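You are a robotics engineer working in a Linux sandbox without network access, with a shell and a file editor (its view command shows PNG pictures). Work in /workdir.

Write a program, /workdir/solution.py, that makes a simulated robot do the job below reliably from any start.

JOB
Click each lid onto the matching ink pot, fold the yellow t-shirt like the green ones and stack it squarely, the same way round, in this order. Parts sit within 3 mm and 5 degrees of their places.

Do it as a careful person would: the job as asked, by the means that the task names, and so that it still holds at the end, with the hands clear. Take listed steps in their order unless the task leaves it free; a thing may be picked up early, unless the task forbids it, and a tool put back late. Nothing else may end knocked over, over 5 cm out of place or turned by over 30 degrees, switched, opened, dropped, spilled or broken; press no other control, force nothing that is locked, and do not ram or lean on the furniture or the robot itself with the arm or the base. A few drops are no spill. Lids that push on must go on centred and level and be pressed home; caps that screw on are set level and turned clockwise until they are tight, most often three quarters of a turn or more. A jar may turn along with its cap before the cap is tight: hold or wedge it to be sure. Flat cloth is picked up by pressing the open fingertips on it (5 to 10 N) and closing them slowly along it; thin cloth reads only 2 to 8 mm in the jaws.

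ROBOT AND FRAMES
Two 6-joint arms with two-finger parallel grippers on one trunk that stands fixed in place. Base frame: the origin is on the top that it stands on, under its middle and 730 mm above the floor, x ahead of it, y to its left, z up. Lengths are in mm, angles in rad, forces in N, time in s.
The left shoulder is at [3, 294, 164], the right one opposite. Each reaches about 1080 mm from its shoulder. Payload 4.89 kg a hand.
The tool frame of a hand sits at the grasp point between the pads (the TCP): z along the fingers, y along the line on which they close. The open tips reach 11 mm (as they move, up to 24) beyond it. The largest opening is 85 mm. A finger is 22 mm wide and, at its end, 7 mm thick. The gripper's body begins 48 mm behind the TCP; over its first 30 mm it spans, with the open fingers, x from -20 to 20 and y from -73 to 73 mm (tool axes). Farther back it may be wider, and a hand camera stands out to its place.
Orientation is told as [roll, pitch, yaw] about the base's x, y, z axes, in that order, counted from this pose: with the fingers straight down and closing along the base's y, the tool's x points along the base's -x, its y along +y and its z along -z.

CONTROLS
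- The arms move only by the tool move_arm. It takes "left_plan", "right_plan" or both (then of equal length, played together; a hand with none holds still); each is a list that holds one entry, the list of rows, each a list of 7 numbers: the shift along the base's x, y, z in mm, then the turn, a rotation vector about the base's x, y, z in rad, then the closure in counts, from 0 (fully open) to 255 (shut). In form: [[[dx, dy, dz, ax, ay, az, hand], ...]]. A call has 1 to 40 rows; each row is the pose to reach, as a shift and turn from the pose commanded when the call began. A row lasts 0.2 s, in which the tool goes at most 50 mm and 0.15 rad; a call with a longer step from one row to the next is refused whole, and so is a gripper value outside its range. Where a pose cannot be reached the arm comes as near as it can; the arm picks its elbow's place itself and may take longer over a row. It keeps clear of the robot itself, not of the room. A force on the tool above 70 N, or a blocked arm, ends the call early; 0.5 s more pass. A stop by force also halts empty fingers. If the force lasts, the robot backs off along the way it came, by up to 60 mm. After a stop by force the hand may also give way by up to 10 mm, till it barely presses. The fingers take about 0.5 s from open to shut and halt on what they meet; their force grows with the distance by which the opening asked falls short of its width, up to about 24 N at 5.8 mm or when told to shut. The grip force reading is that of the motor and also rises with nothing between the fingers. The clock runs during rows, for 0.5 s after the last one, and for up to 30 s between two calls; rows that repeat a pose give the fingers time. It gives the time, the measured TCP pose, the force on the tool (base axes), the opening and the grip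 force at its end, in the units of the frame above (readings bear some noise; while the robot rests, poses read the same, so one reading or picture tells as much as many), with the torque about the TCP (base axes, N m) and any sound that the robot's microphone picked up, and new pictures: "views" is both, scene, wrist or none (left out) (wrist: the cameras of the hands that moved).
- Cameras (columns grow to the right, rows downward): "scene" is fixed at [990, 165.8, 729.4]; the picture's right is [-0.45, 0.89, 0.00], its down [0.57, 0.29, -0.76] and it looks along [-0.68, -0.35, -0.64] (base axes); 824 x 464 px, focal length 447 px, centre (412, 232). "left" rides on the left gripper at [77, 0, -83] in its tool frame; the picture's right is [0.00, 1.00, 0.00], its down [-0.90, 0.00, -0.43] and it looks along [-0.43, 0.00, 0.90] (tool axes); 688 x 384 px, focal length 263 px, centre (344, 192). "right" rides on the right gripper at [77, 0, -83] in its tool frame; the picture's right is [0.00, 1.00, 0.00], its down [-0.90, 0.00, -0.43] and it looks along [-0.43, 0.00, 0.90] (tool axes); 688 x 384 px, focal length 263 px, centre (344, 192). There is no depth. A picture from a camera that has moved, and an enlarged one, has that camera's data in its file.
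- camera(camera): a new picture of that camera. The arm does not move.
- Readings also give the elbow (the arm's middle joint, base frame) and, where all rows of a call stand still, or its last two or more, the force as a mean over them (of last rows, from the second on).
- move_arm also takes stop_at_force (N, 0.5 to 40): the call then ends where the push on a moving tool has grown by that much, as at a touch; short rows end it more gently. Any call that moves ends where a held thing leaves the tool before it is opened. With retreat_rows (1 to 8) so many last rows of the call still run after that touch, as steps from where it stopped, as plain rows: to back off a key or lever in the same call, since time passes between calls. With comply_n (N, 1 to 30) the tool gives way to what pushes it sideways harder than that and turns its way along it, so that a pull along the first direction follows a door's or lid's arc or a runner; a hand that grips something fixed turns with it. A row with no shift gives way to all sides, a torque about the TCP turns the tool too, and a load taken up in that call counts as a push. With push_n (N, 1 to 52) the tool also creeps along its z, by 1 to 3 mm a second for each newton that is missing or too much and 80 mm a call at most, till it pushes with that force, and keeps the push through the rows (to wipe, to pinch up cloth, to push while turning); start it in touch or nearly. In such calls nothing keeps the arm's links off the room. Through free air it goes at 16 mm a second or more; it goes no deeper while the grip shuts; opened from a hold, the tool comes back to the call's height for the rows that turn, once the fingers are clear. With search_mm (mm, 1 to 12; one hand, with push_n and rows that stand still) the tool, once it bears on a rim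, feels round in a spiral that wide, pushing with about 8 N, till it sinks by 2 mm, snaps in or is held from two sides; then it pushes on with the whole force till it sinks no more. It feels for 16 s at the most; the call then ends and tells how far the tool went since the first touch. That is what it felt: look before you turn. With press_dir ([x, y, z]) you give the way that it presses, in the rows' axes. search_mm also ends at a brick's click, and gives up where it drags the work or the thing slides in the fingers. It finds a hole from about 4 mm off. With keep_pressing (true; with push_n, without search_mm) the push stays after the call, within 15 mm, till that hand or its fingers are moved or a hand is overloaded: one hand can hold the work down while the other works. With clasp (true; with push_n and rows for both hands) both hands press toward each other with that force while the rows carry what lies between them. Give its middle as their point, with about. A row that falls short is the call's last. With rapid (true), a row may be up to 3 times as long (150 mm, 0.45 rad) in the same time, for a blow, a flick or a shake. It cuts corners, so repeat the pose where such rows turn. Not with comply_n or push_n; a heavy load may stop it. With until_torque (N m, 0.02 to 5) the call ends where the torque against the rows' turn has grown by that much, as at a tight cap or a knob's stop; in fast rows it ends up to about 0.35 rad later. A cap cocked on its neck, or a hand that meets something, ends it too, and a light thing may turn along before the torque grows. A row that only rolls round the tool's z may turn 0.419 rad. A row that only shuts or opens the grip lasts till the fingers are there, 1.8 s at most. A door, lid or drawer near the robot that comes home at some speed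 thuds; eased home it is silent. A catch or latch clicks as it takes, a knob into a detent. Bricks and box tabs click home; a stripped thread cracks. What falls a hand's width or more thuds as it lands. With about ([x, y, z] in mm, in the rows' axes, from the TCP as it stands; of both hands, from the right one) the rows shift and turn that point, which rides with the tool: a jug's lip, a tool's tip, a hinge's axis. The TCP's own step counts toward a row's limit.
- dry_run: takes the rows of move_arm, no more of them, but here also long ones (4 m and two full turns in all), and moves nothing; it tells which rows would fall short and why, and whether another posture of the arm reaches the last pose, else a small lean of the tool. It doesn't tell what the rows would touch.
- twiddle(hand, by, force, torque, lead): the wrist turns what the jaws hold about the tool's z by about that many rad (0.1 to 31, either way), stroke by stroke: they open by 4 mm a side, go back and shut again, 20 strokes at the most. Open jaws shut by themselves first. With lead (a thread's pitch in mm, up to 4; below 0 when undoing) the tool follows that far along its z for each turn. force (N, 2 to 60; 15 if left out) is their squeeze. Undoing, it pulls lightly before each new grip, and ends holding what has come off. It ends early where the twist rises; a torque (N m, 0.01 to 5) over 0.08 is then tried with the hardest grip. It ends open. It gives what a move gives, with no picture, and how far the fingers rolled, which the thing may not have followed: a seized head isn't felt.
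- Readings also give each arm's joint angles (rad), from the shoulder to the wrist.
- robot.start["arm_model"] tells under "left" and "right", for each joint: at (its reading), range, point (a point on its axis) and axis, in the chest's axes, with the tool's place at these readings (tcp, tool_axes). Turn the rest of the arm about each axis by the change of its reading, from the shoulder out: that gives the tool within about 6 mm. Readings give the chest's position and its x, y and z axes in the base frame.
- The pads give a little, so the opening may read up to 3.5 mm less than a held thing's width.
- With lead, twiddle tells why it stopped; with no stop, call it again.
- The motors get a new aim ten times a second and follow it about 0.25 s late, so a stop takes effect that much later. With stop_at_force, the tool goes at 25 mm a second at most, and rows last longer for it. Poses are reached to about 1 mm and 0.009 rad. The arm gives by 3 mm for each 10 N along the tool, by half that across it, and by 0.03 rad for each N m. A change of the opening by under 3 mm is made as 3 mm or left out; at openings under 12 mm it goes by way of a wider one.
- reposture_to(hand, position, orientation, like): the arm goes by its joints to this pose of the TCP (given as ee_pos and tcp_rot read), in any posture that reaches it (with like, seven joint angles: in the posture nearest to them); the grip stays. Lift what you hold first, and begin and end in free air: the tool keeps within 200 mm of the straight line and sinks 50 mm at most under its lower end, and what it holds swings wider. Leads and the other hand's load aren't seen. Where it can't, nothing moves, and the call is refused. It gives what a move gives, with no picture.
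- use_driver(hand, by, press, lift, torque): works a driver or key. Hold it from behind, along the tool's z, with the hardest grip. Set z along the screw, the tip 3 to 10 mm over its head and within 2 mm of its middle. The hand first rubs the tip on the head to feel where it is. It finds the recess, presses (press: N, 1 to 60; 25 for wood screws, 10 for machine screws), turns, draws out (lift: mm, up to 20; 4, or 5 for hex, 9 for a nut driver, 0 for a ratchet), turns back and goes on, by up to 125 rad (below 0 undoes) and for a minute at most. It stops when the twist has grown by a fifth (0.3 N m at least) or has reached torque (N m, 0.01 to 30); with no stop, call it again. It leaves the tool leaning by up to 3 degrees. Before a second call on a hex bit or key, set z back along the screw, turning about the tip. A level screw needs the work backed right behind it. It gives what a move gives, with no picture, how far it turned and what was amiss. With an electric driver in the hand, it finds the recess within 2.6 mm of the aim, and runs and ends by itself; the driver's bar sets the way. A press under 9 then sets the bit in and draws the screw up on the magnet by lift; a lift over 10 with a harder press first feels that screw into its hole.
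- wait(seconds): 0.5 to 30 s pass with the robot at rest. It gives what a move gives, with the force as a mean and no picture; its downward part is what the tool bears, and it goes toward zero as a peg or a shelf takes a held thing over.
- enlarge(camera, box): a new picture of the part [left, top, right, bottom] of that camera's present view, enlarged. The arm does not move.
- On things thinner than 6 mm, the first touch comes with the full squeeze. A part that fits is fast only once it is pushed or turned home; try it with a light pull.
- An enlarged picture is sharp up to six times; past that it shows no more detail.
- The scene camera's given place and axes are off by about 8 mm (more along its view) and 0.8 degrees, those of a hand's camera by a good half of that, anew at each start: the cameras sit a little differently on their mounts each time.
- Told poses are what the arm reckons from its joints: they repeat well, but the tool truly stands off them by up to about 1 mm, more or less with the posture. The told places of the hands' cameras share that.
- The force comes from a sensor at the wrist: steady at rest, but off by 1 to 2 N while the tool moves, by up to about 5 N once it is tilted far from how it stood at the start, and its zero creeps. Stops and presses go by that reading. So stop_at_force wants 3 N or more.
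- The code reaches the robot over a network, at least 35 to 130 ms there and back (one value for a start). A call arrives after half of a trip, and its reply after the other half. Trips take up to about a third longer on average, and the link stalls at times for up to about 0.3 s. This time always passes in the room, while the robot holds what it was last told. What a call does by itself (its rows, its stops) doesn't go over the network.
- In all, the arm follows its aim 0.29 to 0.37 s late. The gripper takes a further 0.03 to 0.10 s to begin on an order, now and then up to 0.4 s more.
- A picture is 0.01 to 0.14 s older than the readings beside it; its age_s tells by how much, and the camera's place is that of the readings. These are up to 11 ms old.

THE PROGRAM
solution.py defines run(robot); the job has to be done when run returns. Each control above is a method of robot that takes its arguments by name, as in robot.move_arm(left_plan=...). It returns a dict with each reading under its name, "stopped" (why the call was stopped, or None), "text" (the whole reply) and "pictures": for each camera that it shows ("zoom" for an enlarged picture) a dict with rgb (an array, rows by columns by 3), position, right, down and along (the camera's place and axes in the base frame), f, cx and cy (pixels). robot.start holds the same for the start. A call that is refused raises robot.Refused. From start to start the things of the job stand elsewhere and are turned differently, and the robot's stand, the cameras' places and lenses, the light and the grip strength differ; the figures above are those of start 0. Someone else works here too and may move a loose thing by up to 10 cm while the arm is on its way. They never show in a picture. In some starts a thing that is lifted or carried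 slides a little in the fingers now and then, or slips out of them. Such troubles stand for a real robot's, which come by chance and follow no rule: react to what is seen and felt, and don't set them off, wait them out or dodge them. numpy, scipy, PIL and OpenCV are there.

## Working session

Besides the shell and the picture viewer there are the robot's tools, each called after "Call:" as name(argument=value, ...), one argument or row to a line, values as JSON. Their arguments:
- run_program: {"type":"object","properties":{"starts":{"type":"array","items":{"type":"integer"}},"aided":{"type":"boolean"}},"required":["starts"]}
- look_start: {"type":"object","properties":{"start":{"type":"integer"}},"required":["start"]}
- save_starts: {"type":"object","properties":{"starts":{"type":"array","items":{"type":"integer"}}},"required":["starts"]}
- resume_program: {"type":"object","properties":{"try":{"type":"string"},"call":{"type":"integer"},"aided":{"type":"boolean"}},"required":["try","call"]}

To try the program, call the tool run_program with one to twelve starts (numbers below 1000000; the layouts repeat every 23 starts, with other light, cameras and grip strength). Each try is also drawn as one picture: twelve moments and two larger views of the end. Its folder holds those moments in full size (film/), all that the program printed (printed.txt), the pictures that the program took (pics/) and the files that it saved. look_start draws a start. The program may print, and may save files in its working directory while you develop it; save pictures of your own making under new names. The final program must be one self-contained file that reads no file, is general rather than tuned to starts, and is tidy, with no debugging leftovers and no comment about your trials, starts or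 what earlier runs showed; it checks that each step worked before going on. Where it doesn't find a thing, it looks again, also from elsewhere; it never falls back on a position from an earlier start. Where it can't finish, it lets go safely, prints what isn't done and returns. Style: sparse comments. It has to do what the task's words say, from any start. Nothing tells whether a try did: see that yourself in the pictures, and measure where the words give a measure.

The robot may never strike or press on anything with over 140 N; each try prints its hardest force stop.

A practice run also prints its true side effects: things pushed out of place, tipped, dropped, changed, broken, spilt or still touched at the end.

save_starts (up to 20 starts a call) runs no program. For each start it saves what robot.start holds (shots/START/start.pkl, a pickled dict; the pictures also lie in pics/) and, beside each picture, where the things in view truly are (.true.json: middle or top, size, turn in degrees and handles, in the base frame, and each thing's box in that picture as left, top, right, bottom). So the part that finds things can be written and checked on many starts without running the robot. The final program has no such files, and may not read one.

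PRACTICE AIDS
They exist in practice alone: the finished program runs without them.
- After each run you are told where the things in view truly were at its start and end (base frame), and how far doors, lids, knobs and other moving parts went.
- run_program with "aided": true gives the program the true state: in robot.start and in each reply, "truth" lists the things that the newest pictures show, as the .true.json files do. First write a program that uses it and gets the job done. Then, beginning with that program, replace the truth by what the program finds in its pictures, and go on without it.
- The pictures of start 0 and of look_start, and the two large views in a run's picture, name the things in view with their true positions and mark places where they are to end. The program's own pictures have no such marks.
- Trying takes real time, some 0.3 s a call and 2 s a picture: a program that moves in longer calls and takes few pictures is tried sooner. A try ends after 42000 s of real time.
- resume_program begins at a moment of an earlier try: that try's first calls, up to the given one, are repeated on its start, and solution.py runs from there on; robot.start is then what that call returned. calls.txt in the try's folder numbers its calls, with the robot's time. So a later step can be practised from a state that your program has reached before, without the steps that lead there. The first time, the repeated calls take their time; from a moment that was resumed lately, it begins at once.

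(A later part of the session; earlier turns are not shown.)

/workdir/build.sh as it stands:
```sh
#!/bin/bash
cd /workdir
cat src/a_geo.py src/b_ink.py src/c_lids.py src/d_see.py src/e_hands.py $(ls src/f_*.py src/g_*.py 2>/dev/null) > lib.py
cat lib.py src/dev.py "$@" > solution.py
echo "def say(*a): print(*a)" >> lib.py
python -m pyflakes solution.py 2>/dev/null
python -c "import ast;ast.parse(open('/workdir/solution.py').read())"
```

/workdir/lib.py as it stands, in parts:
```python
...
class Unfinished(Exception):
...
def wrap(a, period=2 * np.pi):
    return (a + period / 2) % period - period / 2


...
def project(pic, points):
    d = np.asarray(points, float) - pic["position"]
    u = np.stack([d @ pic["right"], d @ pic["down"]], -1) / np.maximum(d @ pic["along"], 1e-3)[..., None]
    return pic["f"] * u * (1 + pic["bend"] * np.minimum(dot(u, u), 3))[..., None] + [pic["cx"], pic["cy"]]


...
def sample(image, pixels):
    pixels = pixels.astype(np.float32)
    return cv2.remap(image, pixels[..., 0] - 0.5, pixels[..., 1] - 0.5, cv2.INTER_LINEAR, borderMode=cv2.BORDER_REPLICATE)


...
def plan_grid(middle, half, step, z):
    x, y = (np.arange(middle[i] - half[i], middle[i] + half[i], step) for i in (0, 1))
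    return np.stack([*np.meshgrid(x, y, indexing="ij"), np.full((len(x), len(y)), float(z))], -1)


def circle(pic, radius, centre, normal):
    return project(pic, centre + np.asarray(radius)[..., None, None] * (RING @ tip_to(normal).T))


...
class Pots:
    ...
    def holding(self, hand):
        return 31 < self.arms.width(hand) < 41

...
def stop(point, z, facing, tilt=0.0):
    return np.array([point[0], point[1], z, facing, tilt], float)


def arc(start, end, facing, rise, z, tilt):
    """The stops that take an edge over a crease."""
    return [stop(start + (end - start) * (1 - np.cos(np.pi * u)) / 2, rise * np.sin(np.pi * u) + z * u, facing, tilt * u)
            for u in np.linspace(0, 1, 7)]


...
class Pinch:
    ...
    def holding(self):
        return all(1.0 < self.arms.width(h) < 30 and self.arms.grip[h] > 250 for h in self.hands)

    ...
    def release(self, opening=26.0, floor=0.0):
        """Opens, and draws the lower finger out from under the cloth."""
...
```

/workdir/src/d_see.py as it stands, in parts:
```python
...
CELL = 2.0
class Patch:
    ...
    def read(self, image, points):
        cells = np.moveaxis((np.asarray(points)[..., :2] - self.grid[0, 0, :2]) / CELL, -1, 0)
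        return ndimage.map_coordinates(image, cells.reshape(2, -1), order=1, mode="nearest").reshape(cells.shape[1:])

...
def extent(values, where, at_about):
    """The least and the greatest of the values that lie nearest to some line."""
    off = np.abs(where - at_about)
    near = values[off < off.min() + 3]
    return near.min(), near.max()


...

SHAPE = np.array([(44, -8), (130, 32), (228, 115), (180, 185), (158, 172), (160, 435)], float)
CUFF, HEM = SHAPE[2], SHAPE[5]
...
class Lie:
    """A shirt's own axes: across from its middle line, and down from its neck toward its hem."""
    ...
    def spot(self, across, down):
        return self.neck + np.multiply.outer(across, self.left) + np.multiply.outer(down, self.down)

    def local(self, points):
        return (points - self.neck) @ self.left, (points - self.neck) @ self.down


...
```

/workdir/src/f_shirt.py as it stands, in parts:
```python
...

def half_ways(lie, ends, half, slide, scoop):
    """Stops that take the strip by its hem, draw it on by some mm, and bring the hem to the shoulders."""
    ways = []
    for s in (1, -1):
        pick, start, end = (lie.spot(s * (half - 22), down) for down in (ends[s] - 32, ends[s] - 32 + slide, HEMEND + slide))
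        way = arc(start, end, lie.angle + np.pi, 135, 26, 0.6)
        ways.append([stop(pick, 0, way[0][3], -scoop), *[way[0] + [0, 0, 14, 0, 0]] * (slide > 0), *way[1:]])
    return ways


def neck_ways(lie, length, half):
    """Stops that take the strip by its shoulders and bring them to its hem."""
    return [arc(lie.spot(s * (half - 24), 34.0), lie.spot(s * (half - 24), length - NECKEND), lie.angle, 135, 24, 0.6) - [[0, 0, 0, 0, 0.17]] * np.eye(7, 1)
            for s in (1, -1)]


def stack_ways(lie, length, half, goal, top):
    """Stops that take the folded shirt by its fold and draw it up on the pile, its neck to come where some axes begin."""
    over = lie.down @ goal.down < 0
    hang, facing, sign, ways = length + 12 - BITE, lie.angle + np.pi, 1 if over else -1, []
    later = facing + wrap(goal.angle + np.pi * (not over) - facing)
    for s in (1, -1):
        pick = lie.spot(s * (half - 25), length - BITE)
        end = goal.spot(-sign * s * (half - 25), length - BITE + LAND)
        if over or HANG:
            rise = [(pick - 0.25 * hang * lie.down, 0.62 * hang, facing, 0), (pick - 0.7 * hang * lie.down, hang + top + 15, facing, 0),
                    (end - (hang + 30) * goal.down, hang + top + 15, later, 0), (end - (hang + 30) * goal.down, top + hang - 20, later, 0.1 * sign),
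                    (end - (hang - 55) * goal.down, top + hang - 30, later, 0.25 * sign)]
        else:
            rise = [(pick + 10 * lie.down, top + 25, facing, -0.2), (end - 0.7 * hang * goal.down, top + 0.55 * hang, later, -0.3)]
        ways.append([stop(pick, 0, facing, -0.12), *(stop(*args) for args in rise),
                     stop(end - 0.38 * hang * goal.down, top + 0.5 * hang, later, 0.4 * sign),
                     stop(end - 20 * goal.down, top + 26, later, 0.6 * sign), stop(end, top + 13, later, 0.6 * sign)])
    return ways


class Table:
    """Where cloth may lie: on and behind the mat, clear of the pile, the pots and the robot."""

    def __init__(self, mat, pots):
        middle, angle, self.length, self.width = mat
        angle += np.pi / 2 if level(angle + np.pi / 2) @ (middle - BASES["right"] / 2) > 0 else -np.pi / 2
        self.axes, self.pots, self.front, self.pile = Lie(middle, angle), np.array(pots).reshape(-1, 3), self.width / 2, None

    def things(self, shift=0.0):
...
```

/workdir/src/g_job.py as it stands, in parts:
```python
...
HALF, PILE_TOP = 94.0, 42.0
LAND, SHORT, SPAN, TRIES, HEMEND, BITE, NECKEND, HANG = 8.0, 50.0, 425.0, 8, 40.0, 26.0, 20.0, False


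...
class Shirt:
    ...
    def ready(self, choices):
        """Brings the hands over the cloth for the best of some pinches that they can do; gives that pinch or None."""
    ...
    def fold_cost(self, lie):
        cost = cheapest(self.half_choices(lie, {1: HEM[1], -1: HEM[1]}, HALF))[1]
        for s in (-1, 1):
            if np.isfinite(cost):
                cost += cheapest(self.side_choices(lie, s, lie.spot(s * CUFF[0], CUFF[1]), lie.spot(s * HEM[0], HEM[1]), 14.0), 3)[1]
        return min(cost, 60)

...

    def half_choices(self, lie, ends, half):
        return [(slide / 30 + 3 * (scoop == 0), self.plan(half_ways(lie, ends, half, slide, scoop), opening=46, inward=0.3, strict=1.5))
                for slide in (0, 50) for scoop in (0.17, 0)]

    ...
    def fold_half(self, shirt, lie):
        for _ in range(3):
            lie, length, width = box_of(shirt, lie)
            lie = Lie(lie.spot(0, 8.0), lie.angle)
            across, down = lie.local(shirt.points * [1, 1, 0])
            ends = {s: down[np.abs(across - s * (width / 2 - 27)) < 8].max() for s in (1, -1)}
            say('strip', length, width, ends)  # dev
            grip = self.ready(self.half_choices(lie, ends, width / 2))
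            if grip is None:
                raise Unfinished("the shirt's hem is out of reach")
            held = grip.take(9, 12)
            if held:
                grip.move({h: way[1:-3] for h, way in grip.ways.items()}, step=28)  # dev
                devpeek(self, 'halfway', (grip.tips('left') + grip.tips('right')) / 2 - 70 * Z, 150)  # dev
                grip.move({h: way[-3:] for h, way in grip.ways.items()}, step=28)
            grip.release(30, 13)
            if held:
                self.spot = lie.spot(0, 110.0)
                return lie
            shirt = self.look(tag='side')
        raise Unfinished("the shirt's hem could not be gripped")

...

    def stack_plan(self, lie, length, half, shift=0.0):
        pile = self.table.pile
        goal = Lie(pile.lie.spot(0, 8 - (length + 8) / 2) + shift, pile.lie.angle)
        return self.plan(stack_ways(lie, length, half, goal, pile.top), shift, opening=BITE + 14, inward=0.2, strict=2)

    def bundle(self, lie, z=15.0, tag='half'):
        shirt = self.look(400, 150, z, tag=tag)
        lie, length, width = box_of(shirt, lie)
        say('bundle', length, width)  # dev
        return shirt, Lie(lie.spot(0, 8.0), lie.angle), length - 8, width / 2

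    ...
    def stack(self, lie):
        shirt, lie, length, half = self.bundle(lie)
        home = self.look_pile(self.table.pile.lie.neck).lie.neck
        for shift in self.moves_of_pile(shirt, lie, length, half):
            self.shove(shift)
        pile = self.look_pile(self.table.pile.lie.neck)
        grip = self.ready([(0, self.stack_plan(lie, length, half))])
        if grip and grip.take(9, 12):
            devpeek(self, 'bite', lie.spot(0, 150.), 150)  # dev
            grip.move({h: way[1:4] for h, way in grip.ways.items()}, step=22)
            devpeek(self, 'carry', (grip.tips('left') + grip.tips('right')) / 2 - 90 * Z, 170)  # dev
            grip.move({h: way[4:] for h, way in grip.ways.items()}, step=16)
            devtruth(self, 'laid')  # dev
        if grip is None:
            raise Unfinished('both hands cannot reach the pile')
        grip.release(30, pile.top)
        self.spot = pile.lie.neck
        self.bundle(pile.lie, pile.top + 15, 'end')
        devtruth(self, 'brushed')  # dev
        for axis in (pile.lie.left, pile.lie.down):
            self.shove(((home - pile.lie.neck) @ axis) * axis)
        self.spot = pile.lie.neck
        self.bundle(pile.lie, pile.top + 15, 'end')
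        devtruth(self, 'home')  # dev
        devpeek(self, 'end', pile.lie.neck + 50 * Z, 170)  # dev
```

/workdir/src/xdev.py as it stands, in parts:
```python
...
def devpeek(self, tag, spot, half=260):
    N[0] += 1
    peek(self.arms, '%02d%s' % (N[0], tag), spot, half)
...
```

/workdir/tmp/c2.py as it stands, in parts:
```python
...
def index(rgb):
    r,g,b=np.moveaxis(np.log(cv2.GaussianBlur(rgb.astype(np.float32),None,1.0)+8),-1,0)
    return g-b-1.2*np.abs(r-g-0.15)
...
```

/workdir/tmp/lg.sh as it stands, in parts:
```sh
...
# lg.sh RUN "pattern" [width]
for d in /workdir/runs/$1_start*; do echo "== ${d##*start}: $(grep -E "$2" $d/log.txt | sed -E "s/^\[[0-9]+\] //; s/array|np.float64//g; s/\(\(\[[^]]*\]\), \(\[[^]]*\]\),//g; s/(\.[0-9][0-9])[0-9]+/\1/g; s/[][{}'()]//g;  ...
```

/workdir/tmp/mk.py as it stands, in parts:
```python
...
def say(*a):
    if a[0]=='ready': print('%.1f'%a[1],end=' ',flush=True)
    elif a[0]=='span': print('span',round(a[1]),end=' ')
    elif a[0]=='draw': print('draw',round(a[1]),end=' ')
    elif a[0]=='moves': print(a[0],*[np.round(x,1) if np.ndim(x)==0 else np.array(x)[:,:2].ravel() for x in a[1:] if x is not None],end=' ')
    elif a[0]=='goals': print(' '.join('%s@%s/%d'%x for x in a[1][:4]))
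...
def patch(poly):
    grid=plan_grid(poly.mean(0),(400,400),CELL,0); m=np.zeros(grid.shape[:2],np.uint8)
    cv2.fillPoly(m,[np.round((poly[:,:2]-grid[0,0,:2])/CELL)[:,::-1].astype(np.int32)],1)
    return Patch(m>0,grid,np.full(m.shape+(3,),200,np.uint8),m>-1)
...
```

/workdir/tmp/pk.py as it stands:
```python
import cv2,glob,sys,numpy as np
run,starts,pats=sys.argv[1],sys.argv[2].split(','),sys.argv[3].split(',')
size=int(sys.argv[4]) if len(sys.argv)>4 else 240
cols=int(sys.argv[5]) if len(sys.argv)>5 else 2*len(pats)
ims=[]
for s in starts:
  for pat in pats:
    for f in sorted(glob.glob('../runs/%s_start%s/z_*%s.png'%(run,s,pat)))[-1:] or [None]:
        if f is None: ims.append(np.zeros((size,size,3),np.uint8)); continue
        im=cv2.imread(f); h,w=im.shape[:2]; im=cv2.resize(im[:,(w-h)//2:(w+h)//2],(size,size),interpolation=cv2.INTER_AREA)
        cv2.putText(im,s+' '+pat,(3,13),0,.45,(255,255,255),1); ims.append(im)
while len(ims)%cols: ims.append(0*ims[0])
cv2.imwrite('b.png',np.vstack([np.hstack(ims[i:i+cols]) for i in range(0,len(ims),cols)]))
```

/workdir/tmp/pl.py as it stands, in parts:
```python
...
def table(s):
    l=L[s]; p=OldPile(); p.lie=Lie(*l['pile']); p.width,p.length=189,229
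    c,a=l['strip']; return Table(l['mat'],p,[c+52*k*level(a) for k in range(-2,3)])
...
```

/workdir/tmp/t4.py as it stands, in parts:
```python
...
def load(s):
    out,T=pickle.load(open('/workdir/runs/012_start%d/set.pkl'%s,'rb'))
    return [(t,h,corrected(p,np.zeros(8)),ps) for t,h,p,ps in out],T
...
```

```bash
cd /workdir && sed -E "s/array|np.float64//g; s/ +/ /g" runs/035_start25/log.txt | cut -c1-230 | tail -n +12; ls runs/035_start25; cd tmp && python pk.py 035 25 halfway,bite,carry,end 330
```

```text
[1161] look 7 half t=212 0.0 {'top_z': 54.0, 'own_corners': [[736.0, -231.0, 12.0], [713.0, -86.0, 23.0], [645.0, -177.0, 15.0], [641.0, -130.0, 23.0]], 'lies_open': 0.28, 'neck': [738.0, -174.0, 2.0]}
[1161] bundle 231.99978592134815 199.99999158832395
[1166] pile (([ 614.2, -576.1]), (2.7), 222, 182, (0.0)) [([611.0, -579.0], 3.0), ([612.0, -584.0], 0.0)]
[1175] moves 5.928085654620092 (([0., 0., 0.]), ([ -8.4, 179.8, 0. ]))
[1199] shove right True [ -8.4 179.8 0. ] [ 0.7 -1.2 -0.9] []
[1205] pile (([ 605.6, -405.4]), (0.5), 222, 197, (0.0)) [([604.0, -399.0], 2.0), ([605.0, -402.0], 0.0)]
[1205] ready 4.085158478651818
[1273] pinch {'right': (([ 1. , -0.3, -0.3, 1. ]), ([ 544.5, -249.1, 7.3]), 0.0), 'left': (([0. , 0.3, 0.8, 0. ]), ([545. , -98.4, 7.1]), 6.7)} []
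[1301] look 10 end t=261 298.0 {'top_z': 52.0, 'own_corners': [[747.0, -232.0, 9.0], [723.0, -81.0, 21.0], [659.0, -175.0, 15.0], [654.0, -128.0, 22.0]], 'lies_open': 0.28, 'neck': [752.0, -171.0, 2.0]}
[1308] look 11 end t=267 0.0 {'top_z': 52.0, 'own_corners': [[747.0, -232.0, 9.0], [723.0, -81.0, 21.0], [659.0, -175.0, 15.0], [654.0, -128.0, 22.0]], 'lies_open': 0.28, 'neck': [752.0, -171.0, 2.0]}
[1308] bundle 194.38282234606027 177.0237344604199
[1309] truth brushed corners [[309.0, 147.0], [321.0, -57.0], [127.0, -45.0], [133.0, 142.0]] neck [222.7 155.9] top 52.0 [([604.0, -399.0], 2.0), ([605.0, -402.0], 0.0)]
[1403] shove right True [ 1.5 -170.8 -0. ] [-1.7 -0.1 0.3] []
[1415] shove right True [7.1 0.1 0. ] [-1.2 -0.4 0.1] []
[1423] look 12 end t=301 None {'top_z': 41.0, 'own_corners': [[744.0, -252.0, 5.0], [707.0, -91.0, 25.0], [654.0, -192.0, 15.0], [644.0, -147.0, 22.0]], 'lies_open': 0.3, 'neck': [744.0, -176.0, 2.0]}
[1437] look 13 end t=313 0.0 {'top_z': 41.0, 'own_corners': [[744.0, -252.0, 5.0], [707.0, -91.0, 25.0], [654.0, -192.0, 15.0], [644.0, -147.0, 22.0]], 'lies_open': 0.3, 'neck': [744.0, -176.0, 2.0]}
[1437] bundle 197.9333926612519 183.04156191469002
[1438] truth home corners [[457.0, 148.0], [449.0, -66.0], [267.0, -45.0], [269.0, 146.0]] neck [377.4 155. ] top 41.0 [([609.0, -561.0], 3.0), ([607.0, -565.0], 2.0)]
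[1439] end t=313
calls.txt
film
film.png
log.txt
p_01.pkl
p_02.pkl
p_03.pkl
p_04.pkl
p_08.pkl
p_09.pkl
pics
printed.txt
solution.py
v_05side.pkl
v_07half.pkl
v_10end.pkl
v_11end.pkl
v_12end.pkl
v_13end.pkl
z_06halfway.png
z_14end.png
```

View /workdir/tmp/b.png

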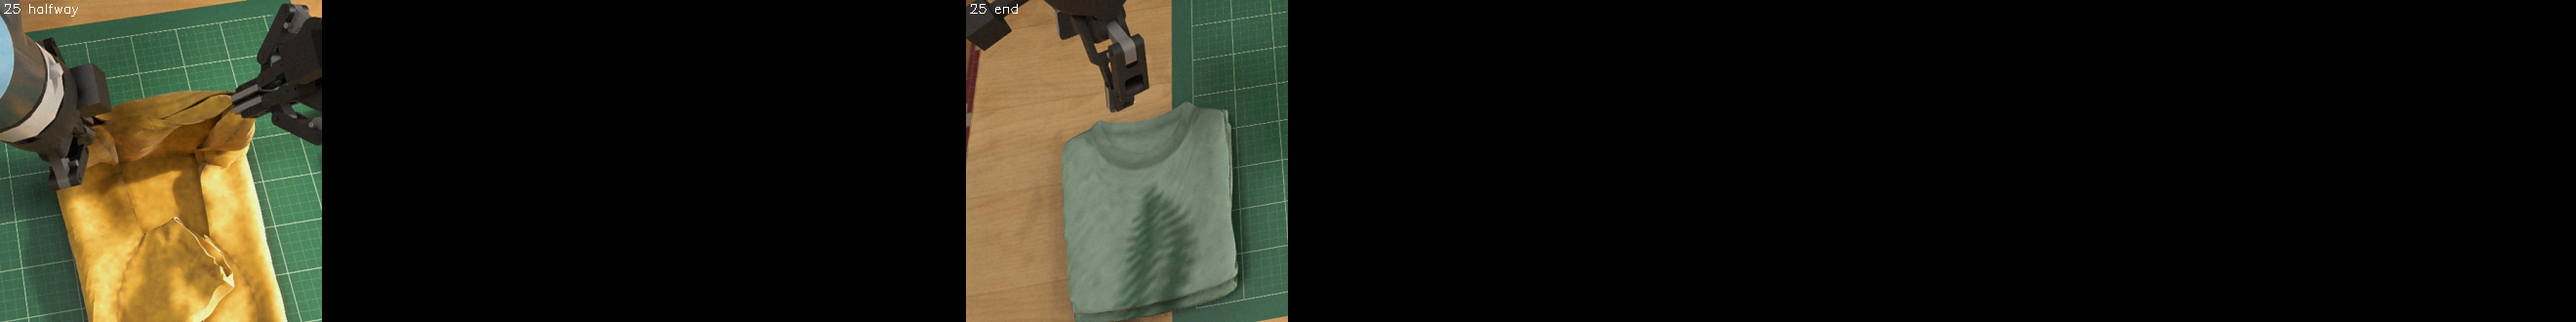

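```bash
cd /workdir/tmp && cat > mv.py <<'E'
import sys, pickle; sys.path.insert(0,'/workdir')
from lib import *
def plan(f, mid, half=170, z=10, marks=(), cell=0.7):
    pic,t = pickle.load(open(f,'rb'))
    g = plan_grid(mid,(half,half),cell,z)
    im = np.ascontiguousarray(sample(pic['rgb'],project(pic,g)).astype(np.uint8))
    for m in marks:
        c=(np.array(m[:2])-g[0,0,:2])/cell
        cv2.circle(im,(int(c[1]),int(c[0])),4,(255,0,0),-1)
    return np.ascontiguousarray(im[::-1,::-1,::-1])
if __name__=='__main__':
    d='/workdir/runs/035_start25/'
    m=[(544.5,-249),(545,-98.4)]
    cv2.imwrite('a.png',np.hstack([plan(d+'v_07half.pkl',(630,-175),marks=m),plan(d+'v_11end.pkl',(630,-175),marks=m),plan(d+'p_09.pkl',(604,-399),z=42,marks=[(604,-399)])]))
    for f in ('p_08','p_09'):
        pic,t=pickle.load(open(d+f+'.pkl','rb')); print(pic['position'])
E
python mv.py
```

```text
[ 611.3 -576.6  470. ]
[ 603.6 -396.8  470.4]
```

View /workdir/tmp/a.png

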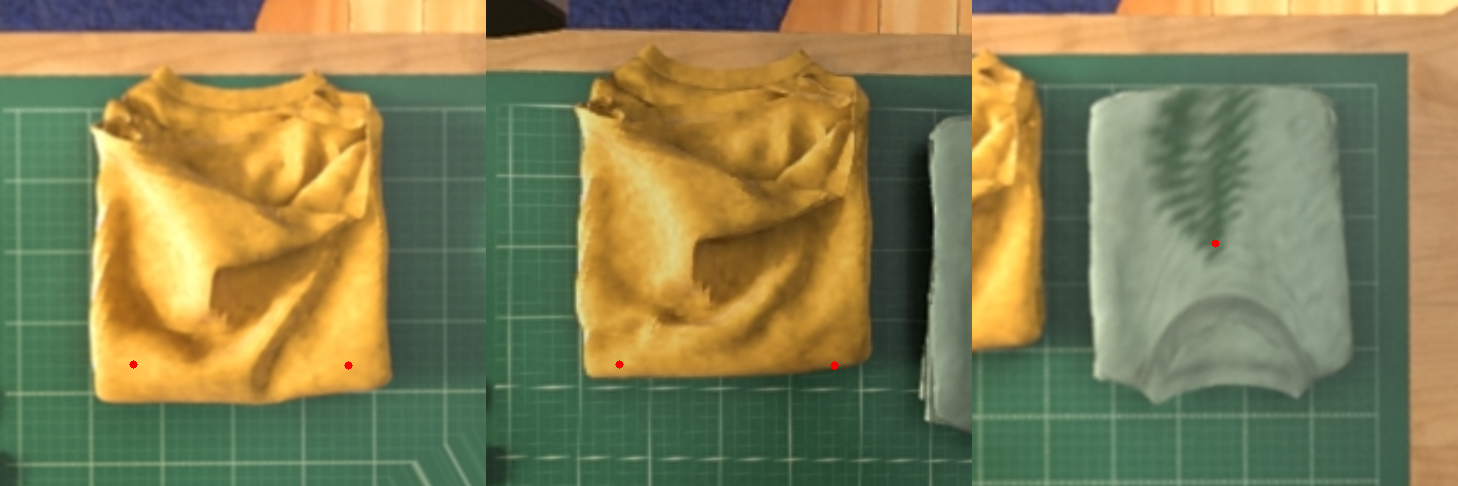

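```bash
cd /workdir/tmp; python - <<'E'
from mv import *
import glob
d='/workdir/runs/035_start25/'
a=plan(d+'v_05side.pkl',(530,-180),half=250,marks=[(343,-264),(343,-108)],cell=0.8)
h=cv2.imread(d+'z_06halfway.png'); h=cv2.resize(h,None,fx=a.shape[0]/h.shape[0],fy=a.shape[0]/h.shape[0])
cv2.imwrite('a.png',np.hstack([a[:,130:-130],h[:a.shape[0]]]))
E
```

```text
(no output)
```

View /workdir/tmp/a.png

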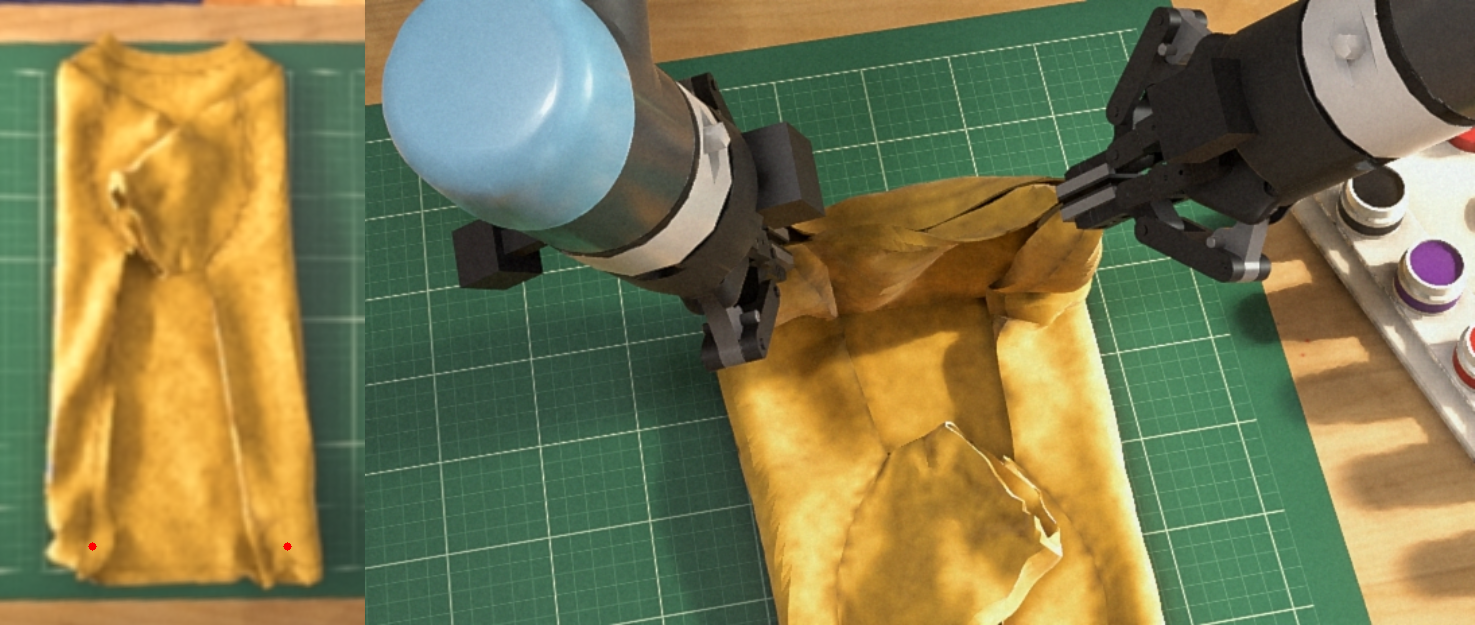

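```bash
cd /workdir && python - <<'E'
p='src/f_shirt.py'; s=open(p).read()
a=s.index('def half_ways'); b=s.index('def neck_ways')
s=s[:a]+'''def half_ways(lie, corners, slide, scoop):
    """Stops that take the strip by the corners of its hem, draw it on by some mm, and bring the hem to the shoulders."""
    ways = []
    half = (corners[1][0] - corners[-1][0]) / 2
    for s, (across, down) in corners.items():
        pick, end = lie.spot(across - s * HEMIN, down - 32), lie.spot(s * (min(half, HALF) - HEMIN), HEMEND + slide)
        way = arc(pick + slide * lie.down, end, lie.angle + np.pi, 135, 26, 0.6)
        way = np.array(way) + np.outer([0, 1, 1, 1, 1, 1, 0], [*(s * TAUT * lie.left), 0, 0])
        ways.append([stop(pick, 0, way[0][3], -scoop), *[way[0] + [0, 0, 14, 0, 0]] * (slide > 0), *way[1:]])
    return ways


'''+s[b:]
a=s.index('def stack_ways'); b=s.index('class Table')
s=s[:a]+'''def stack_ways(lie, corners, goal, top):
    """Stops that lift the folded shirt by its fold and draw it over the pile, its neck to come where some axes begin."""
    length, half = (corners[1][1] + corners[-1][1]) / 2, (corners[1][0] - corners[-1][0]) / 2
    hang, facing, ways = length + 14 - BITE / 2, lie.angle + np.pi, []
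    later = facing + wrap(goal.angle - facing)
    for s, (across, down) in corners.items():
        pick, end = lie.spot(across - s * FOLDIN, down - BITE), goal.spot(-s * (half - FOLDIN), length - BITE + LAND)
        ways.append([stop(pick, 0, facing, SCOOP), stop(pick - 0.25 * hang * lie.down, 0.62 * hang, facing),
                     stop(pick - 0.6 * hang * lie.down, hang + top + 10, facing),
                     *(stop(end - back * goal.down, z, later, tilt) for back, z, tilt in
                       ((hang + 45, hang + top + 10, 0), (hang + 45, hang, 0.1), (hang - 15, top + hang - 90, 0.25),
                        (0.45 * hang, top + 75, 0.45), (20, top + 26, 0.6), (0, top + 13, 0.6)))])
    return ways


'''+s[b:]
open(p,'w').write(s)

p='src/d_see.py'; s=open(p).read()
s=s.replace('''SHAPE = np.array''','''def corners_of(patch, lie):
    """Across and down along some axes, the two lower corners of an oblong."""
    across, down = lie.local(patch.points * [1, 1, 0])
    corners = {}
    for s in (1, -1):
        side, end = np.percentile(s * across, 99), down.max()
        for _ in range(2):
            end = np.median([extent(down, s * across, side - u)[1] for u in (10, 16, 22)])
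            side = np.median([extent(s * across, down, end - u)[1] for u in (15, 25, 35)])
        corners[s] = (s * (side + CELL / 2), end + CELL / 2)
    return corners


SHAPE = np.array''')
open(p,'w').write(s)

p='src/g_job.py'; s=open(p).read()
s=s.replace('''40.0, 26.0, 20.0, False
''','''40.0, 34.0, 20.0, False
HEMIN, TAUT, FOLDIN, SCOOP = 12.0, 5.0, 16.0, 0.0
''')
s=s.replace('self.half_choices(lie, {1: HEM[1], -1: HEM[1]}, HALF)','self.half_choices(lie, {s: (s * HALF, HEM[1]) for s in (1, -1)})')
s=s.replace('def half_choices(self, lie, ends, half):','def half_choices(self, lie, corners):').replace('half_ways(lie, ends, half, slide, scoop)','half_ways(lie, corners, slide, scoop)')
s=s.replace('''            across, down = lie.local(shirt.points * [1, 1, 0])
            ends = {s: down[np.abs(across - s * (width / 2 - 27)) < 8].max() for s in (1, -1)}
            say('strip', length, width, ends)  # dev
            grip = self.ready(self.half_choices(lie, ends, width / 2))''','''            say('strip', length, width, corners_of(shirt, lie))  # dev
            grip = self.ready(self.half_choices(lie, corners_of(shirt, lie)))''')
s=s.replace('''    def stack_plan(self, lie, length, half, shift=0.0):
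        pile = self.table.pile
''','''    def stack_plan(self, lie, corners, shift=0.0):
        pile, length = self.table.pile, (corners[1][1] + corners[-1][1]) / 2
''').replace('stack_ways(lie, length, half, goal, pile.top)','stack_ways(lie, corners, goal, pile.top)')
s=s.replace('''        return shirt, Lie(lie.spot(0, 8.0), lie.angle), length - 8, width / 2''','''        lie = Lie(lie.spot(0, 8.0), lie.angle)
        return shirt, lie, corners_of(shirt, lie)''')
s=s.replace('lie, length, half','lie, corners')
s=s.replace('''        grip.release(30, pile.top)
''','''        if not grip.holding():
            raise Unfinished('empty')
        grip.release(30, pile.top)
''')
s=s.replace('''        for axis in (pile.lie.left, pile.lie.down):''','''        devpeek(self, 'end', pile.lie.neck + 50 * Z, 170)  # dev
        if not HOME: return  # dev
        for axis in (pile.lie.left, pile.lie.down):''')
open(p,'w').write(s)
s=open('src/x10.py').read()
s='HOME = False\n'+s
open('src/x10.py','w').write(s)
E
./build.sh src/xdev.py src/x10.py; cat tmp/mk.py; grep -n "x10\|stack" tmp/*.py | head
```

```text
from pl import *
import lib, time
from types import SimpleNamespace as NS
np.set_printoptions(precision=0,suppress=True,linewidth=200)
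T0=time.time(); 
lib.odd=lambda r:''
for k in 'devpeek devtruth devpile'.split(): setattr(lib,k,lambda *a:0)
lib.devpair=lambda s,p,a:p
def say(*a):
    if a[0]=='ready': print('%.1f'%a[1],end=' ',flush=True)
    elif a[0]=='span': print('span',round(a[1]),end=' ')
    elif a[0]=='draw': print('draw',round(a[1]),end=' ')
    elif a[0]=='moves': print(a[0],*[np.round(x,1) if np.ndim(x)==0 else np.array(x)[:,:2].ravel() for x in a[1:] if x is not None],end=' ')
    elif a[0]=='goals': print(' '.join('%s@%s/%d'%x for x in a[1][:4]))
lib.say=say
Mock.dry_run=lambda s,**k:{'text':''}
def patch(poly):
    grid=plan_grid(poly.mean(0),(400,400),CELL,0); m=np.zeros(grid.shape[:2],np.uint8)
    cv2.fillPoly(m,[np.round((poly[:,:2]-grid[0,0,:2])/CELL)[:,::-1].astype(np.int32)],1)
    return Patch(m>0,grid,np.full(m.shape+(3,),200,np.uint8),m>-1)
def sym(lie,pts): pts=np.array(pts,float); pts=np.vstack([pts,pts[::-1]*[-1,1]]); return lie.spot(*pts.T)
def setup(s):
    l=L[s]; A=Arms(Mock(s)); c,a=l['strip']; S=Shirt(A,[c+52*k*level(a) for k in range(-2,3)])
    p=lib.Pile.__new__(lib.Pile); p.lie=Lie(*l['pile']); p.width,p.length,p.top,p.cut=179,215,42.,0
    S.table=T=Table(l['mat'],S.pots); T.width,T.length=440,550; T.front=250; T.pile=p
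    S.look_pile=lambda *a:p
    return A,S,T
if __name__=='__main__':
  for s in eval(sys.argv[1]):
    A,S,T=setup(s); ax=T.axes; t0=time.time()
    print('==',s,ax.neck[:2],end=' ')
    try:
        S.choose_goals(); print('  t%.0f'%(time.time()-t0),end=' ')
        oc=np.array(L[s]['oc']); heap=at(L[s]['heap'],0)
        e=unit(at(oc[3]-oc[2],0)); tip=heap+100*e
        print('fetch',end=' '); S.fetch(NS(middle=heap),tip,e); goal=S.fetched
        b=goal+300*unit(heap-120*e-goal); picks=[goal,b]
        def lookT(*a,**k):
            end=np.mean(S.held,0); ang=heading(S.held[0]-S.held[1])+np.pi/2; B=-30
            S.Tl=Lie(end-B*level(ang),ang); print('T',S.Tl.neck[:2],end=' ')
            return patch(sym(S.Tl,[(0,0), (235, B), (235, B+45), (160, B+75), (160, 250), (0, 250)]))
        S.look=lookT
        print('cuffs',end=' '); S.by_cuffs(picks,heading(goal-b)-np.pi/2)
        hem=(A.pos('left')+A.pos('right'))/2-25*S.Tl.down
        lie=Lie(hem-435*S.Tl.down,S.Tl.angle); print('lie',lie.neck[:2],np.degrees(wrap(lie.angle-ax.angle)).round(),end=' ')
        body=Body(patch(sym(lie,[(0,4),*SHAPE]))); strip=sym(lie,[(0,4),(44,-8),(96,15),(96,435)])
        seq=[sym(lie,[(0,4),*SHAPE]),strip]+[sym(lie,[(0,4),(44,-8),(96,15),(96,210)])]*3
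        S.look=lambda *a,**k: patch(seq.pop(0))
        print('sides',end=' '); sh=S.fold_sides(body); print('half',end=' '); lie=S.fold_half(sh,lie); S.stack(lie)
    except Exception as e: print('FAIL',repr(e)[:80],end=' ')
    print('t%.0f sim%.0f'%(time.time()-t0,A.last['time_s']))
tmp/bd.py:13:    cv2.imwrite('a.png',np.vstack([np.hstack(ims[i:i+cols]) for i in range(0,len(ims),cols)]))
tmp/bv.py:9:cv2.imwrite('a.png',np.hstack(ims))
tmp/c2.py:8:    ims.append(np.hstack([im[:,100:560],cv2.applyColorMap(np.clip(y*200,0,255).astype(np.uint8),cv2.COLORMAP_TURBO)[:,100:560]]))
tmp/c2.py:12:    ims.append(np.hstack([im[:,:460],cv2.applyColorMap(np.clip(y*200,0,255).astype(np.uint8),cv2.COLORMAP_TURBO)[:,:460]]))
tmp/c2.py:13:cv2.imwrite('a.png',cv2.resize(np.vstack([np.hstack(ims[i:i+3]) for i in range(0,12,3)]),None,fx=.55,fy=.55,interpolation=cv2.INTER_AREA))
tmp/c3.py:12:cv2.imwrite('a.png',np.vstack([np.hstack(ims[:4]),np.hstack(ims[4:])]))
tmp/c4.py:21:    cv2.imwrite('a.png',np.vstack([np.hstack(ims[:4]),np.hstack(ims[4:])]))
tmp/d1.py:8:    others=np.vstack([sh.outline,BASES['right']+110*RING])
tmp/d1.py:9:    print(over,back,round(min(pile.distance(others-first-u*second).min() for u in (0,.5,1))),'%.1f'%S.stack_plan(lie,210,96,first+second)().cost,
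tmp/fa.py:16:shape=both_sides(np.vstack([SHAPE,[0,435]]))
```

```bash
cd /workdir/tmp && sed -i 's/^lib.odd=lambda r:..$/&\nlib.HOME=True/' mk.py && timeout 500 python mk.py "[2,0]" 2>&1 | cut -c1-400
```

```text
== 2 [ 512. -250.] 5.3@[ 719. -214.]/166 5.5@[ 723. -191.]/173 6.2@[ 724. -188.]/180 7.3@[ 722. -164.]/187
  t19 fetch 0.8 cuffs 6.2 span 453 T [ 684. -165.] draw 200 1.9 lie [ 672. -161.] 173.0 sides 0.6 1.1 half 2.0 moves 3.9 [  0.   0. -10. 200.] 2.0 t27 sim151
== 0 [ 354. -270.] 15.0@[ 561. -237.]/166 16.8@[ 554. -279.]/159 19.6@[ 566. -214.]/173 23.3@[ 587. -190.]/180
  t71 fetch 9.0 cuffs 16.4 span 453 T [ 530. -206.] draw 199 3.9 lie [ 523. -199.] 166.0 sides 1.3 3.3 half 3.0 moves 3.2 [  0.  -0.   9. 180.] 1.6 t79 sim146
```

Call:
resume_program(
  try="034_start25",
  call=57,
  aided=true,
)

```text
start 25: the program ran to its end; ended at 259 s after 52 calls; force stops 0; side effects: fern pile was pushed out of place; picture: runs/036_start25/film.png
truly, at the start (base frame, mm): ink pot strip middle [571.0, 111.0, 21.0], turned 107.0 degrees; green pot lid middle [486.0, 173.0, 11.0], turned 107.0 degrees; blue pot lid middle [697.0, 220.0, 11.0], turned -17.0 degrees; red pot lid middle [426.0, 154.0, 11.0], turned 107.0 degrees; purple pot lid middle [607.0, 210.0, 11.0], turned 107.0 degrees; black pot lid middle [547.0, 191.0, 11.0], turned 107.0 degrees; yellow t-shirt middle [323.0, -590.0, 33.0], its own corners (two of the hem, then the upper outer ends) [[276.0, -573.0, 1.0], [342.0, -577.0, 1.0], [409.0, -574.0, 1.0], [258.0, -628.0, 1.0]], the middle of its top edge [367.0, -587.0, 39.0], 18% lying open; inking mat middle [559.0, 151.0, 3.0], turned 107.0 degrees; folded green t-shirt middle [611.0, -579.0, 31.0],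 turned 93.0 degrees; folded green t-shirt middle [612.0, -584.0, 10.0], turned 90.0 degrees
truly, at the end (base frame, mm): ink pot strip middle [571.0, 111.0, 21.0], turned 107.0 degrees; blue pot lid middle [697.0, 220.0, 11.0], turned -17.0 degrees; red pot lid middle [426.0, 154.0, 11.0], turned 107.0 degrees; purple pot lid middle [607.0, 210.0, 11.0], turned 107.0 degrees; black pot lid middle [547.0, 191.0, 11.0], turned 107.0 degrees; yellow t-shirt middle [616.0, -436.0, 56.0], its own corners (two of the hem, then the upper outer ends) [[521.0, -521.0, 47.0], [567.0, -359.0, 45.0], [580.0, -433.0, 54.0], [577.0, -391.0, 60.0]], the middle of its top edge [498.0, -425.0, 43.0], 30% lying open; folded green t-shirt middle [604.0, -437.0, 31.0], turned 93.0 degrees; folded green t-shirt middle [604.0, -441.0, 10.0], turned 90.0 degrees
```

```bash
cd /workdir/tmp && cat > ex.py <<'E'
# ex.py RUNDIR : peeks + plan views of an experiment
from mv import *
import glob,re,os
d=glob.glob('/workdir/runs/%s*'%sys.argv[1])[0]+'/'
H=int(sys.argv[2]) if len(sys.argv)>2 else 340
skip=int(sys.argv[3]) if len(sys.argv)>3 else 0
ims=[]
for f in sorted(glob.glob(d+'[vz]_*'),key=lambda f:os.path.basename(f)[2:]):
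    n=os.path.basename(f)
    if int(n[2:4])<skip or re.search('side|spread|T\.',n): continue
    if n[0]=='z':
        im=cv2.imread(f); h,w=im.shape[:2]; im=im[:,(w-h)//2:(w+h)//2]
    else:
        pic,t=pickle.load(open(f,'rb'))
        if not t: continue
        c=t[0]['centre']; im=plan(f,c[:2],half=165,z=c[2]+3)
    im=cv2.resize(im,(H,H),interpolation=cv2.INTER_AREA); cv2.putText(im,n[2:-4],(3,14),0,.5,(255,255,255),1); ims.append(im)
cols=min(len(ims),1500//H); ims+=[0*ims[0]]*(-len(ims)%cols)
cv2.imwrite('a.png',np.vstack([np.hstack(ims[i:i+cols]) for i in range(0,len(ims),cols)]))
for l in open(d+'log.txt'):
    if re.search(r'\] (strip|pinch|bundle|truth|move |note)|Error|Unfinished',l) :
        l=re.sub(r'array|np.float64','',l); l=re.sub(r'(\.\d)\d+',r'\1',l); l=re.sub(r"[\[\]{}'()]",'',l); print(re.sub(' +',' ',l)[:190].strip())
E
python ex.py 036 370
```

```text
22 strip 444.3 194.1 1: 110.1, 440.5, -1: -107.4, 427.1
146 pinch right: 1. , 0.3, -0.3, 1. , 341.2, -292.4, 8. , 2.3, left: 0. , 0.3, 0.6, 1. , 348.3, -86.6, 2.4, 2.7
199 move True right: 523.8, -271.5, 149.5, 2.3, 0.8, -0.1, -0.1, left: 526.3, -82.2, 150.7, 2.7, -0.6, -1.2, 2.4
258 move True right: 707.5, -253.3, 26.7, 2.3, 1.2, -0.4, -0.1, left: 703.3, -88.8, 29. , 2.3, -0.3, -1. , 3.7
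283 bundle 231.9 189.5
499 pinch right: 1. , 0. , -0.3, 1. , 556.8, -267. , 7.6, 6.3, left: 0. , 0.3, 0.8, 0. , 561.1, -90.6, 6. , 6.7
640 move True right: 436.3, -526.6, 269.9, 6.1, -0.2, 0.1, -0.1, left: 435.7, -355.5, 271.3, 6.3, -0.7, -2.4, 0.8
778 move True right: 697.6, -526.1, 55.7, 5.2, 0.8, 0.4, -0.2, left: 697.1, -355.2, 57.7, 6.3, -1.4, -2.5, 1.6
780 truth laid corners 89.0, 100.0, 101.0, -87.0, -80.0, -104.0, -108.0, 87.0 neck 17.5 -105.2 top 88.0 604.0, -437.0, 3.0, 604.0, -441.0, 0.0
819 bundle 238.6 192.0
820 truth brushed corners 101.0, -87.0, -80.0, -104.0, -104.0, 96.0, 81.0, 120.0 neck 17.5 -105.2 top 80.0 604.0, -437.0, 3.0, 604.0, -441.0, 0.0/workdir/tmp/ex.py:10: SyntaxWarning: invalid escape sequence '\.'
  if int(n[2:4])<skip or re.search('side|spread|T\.',n): continue
```

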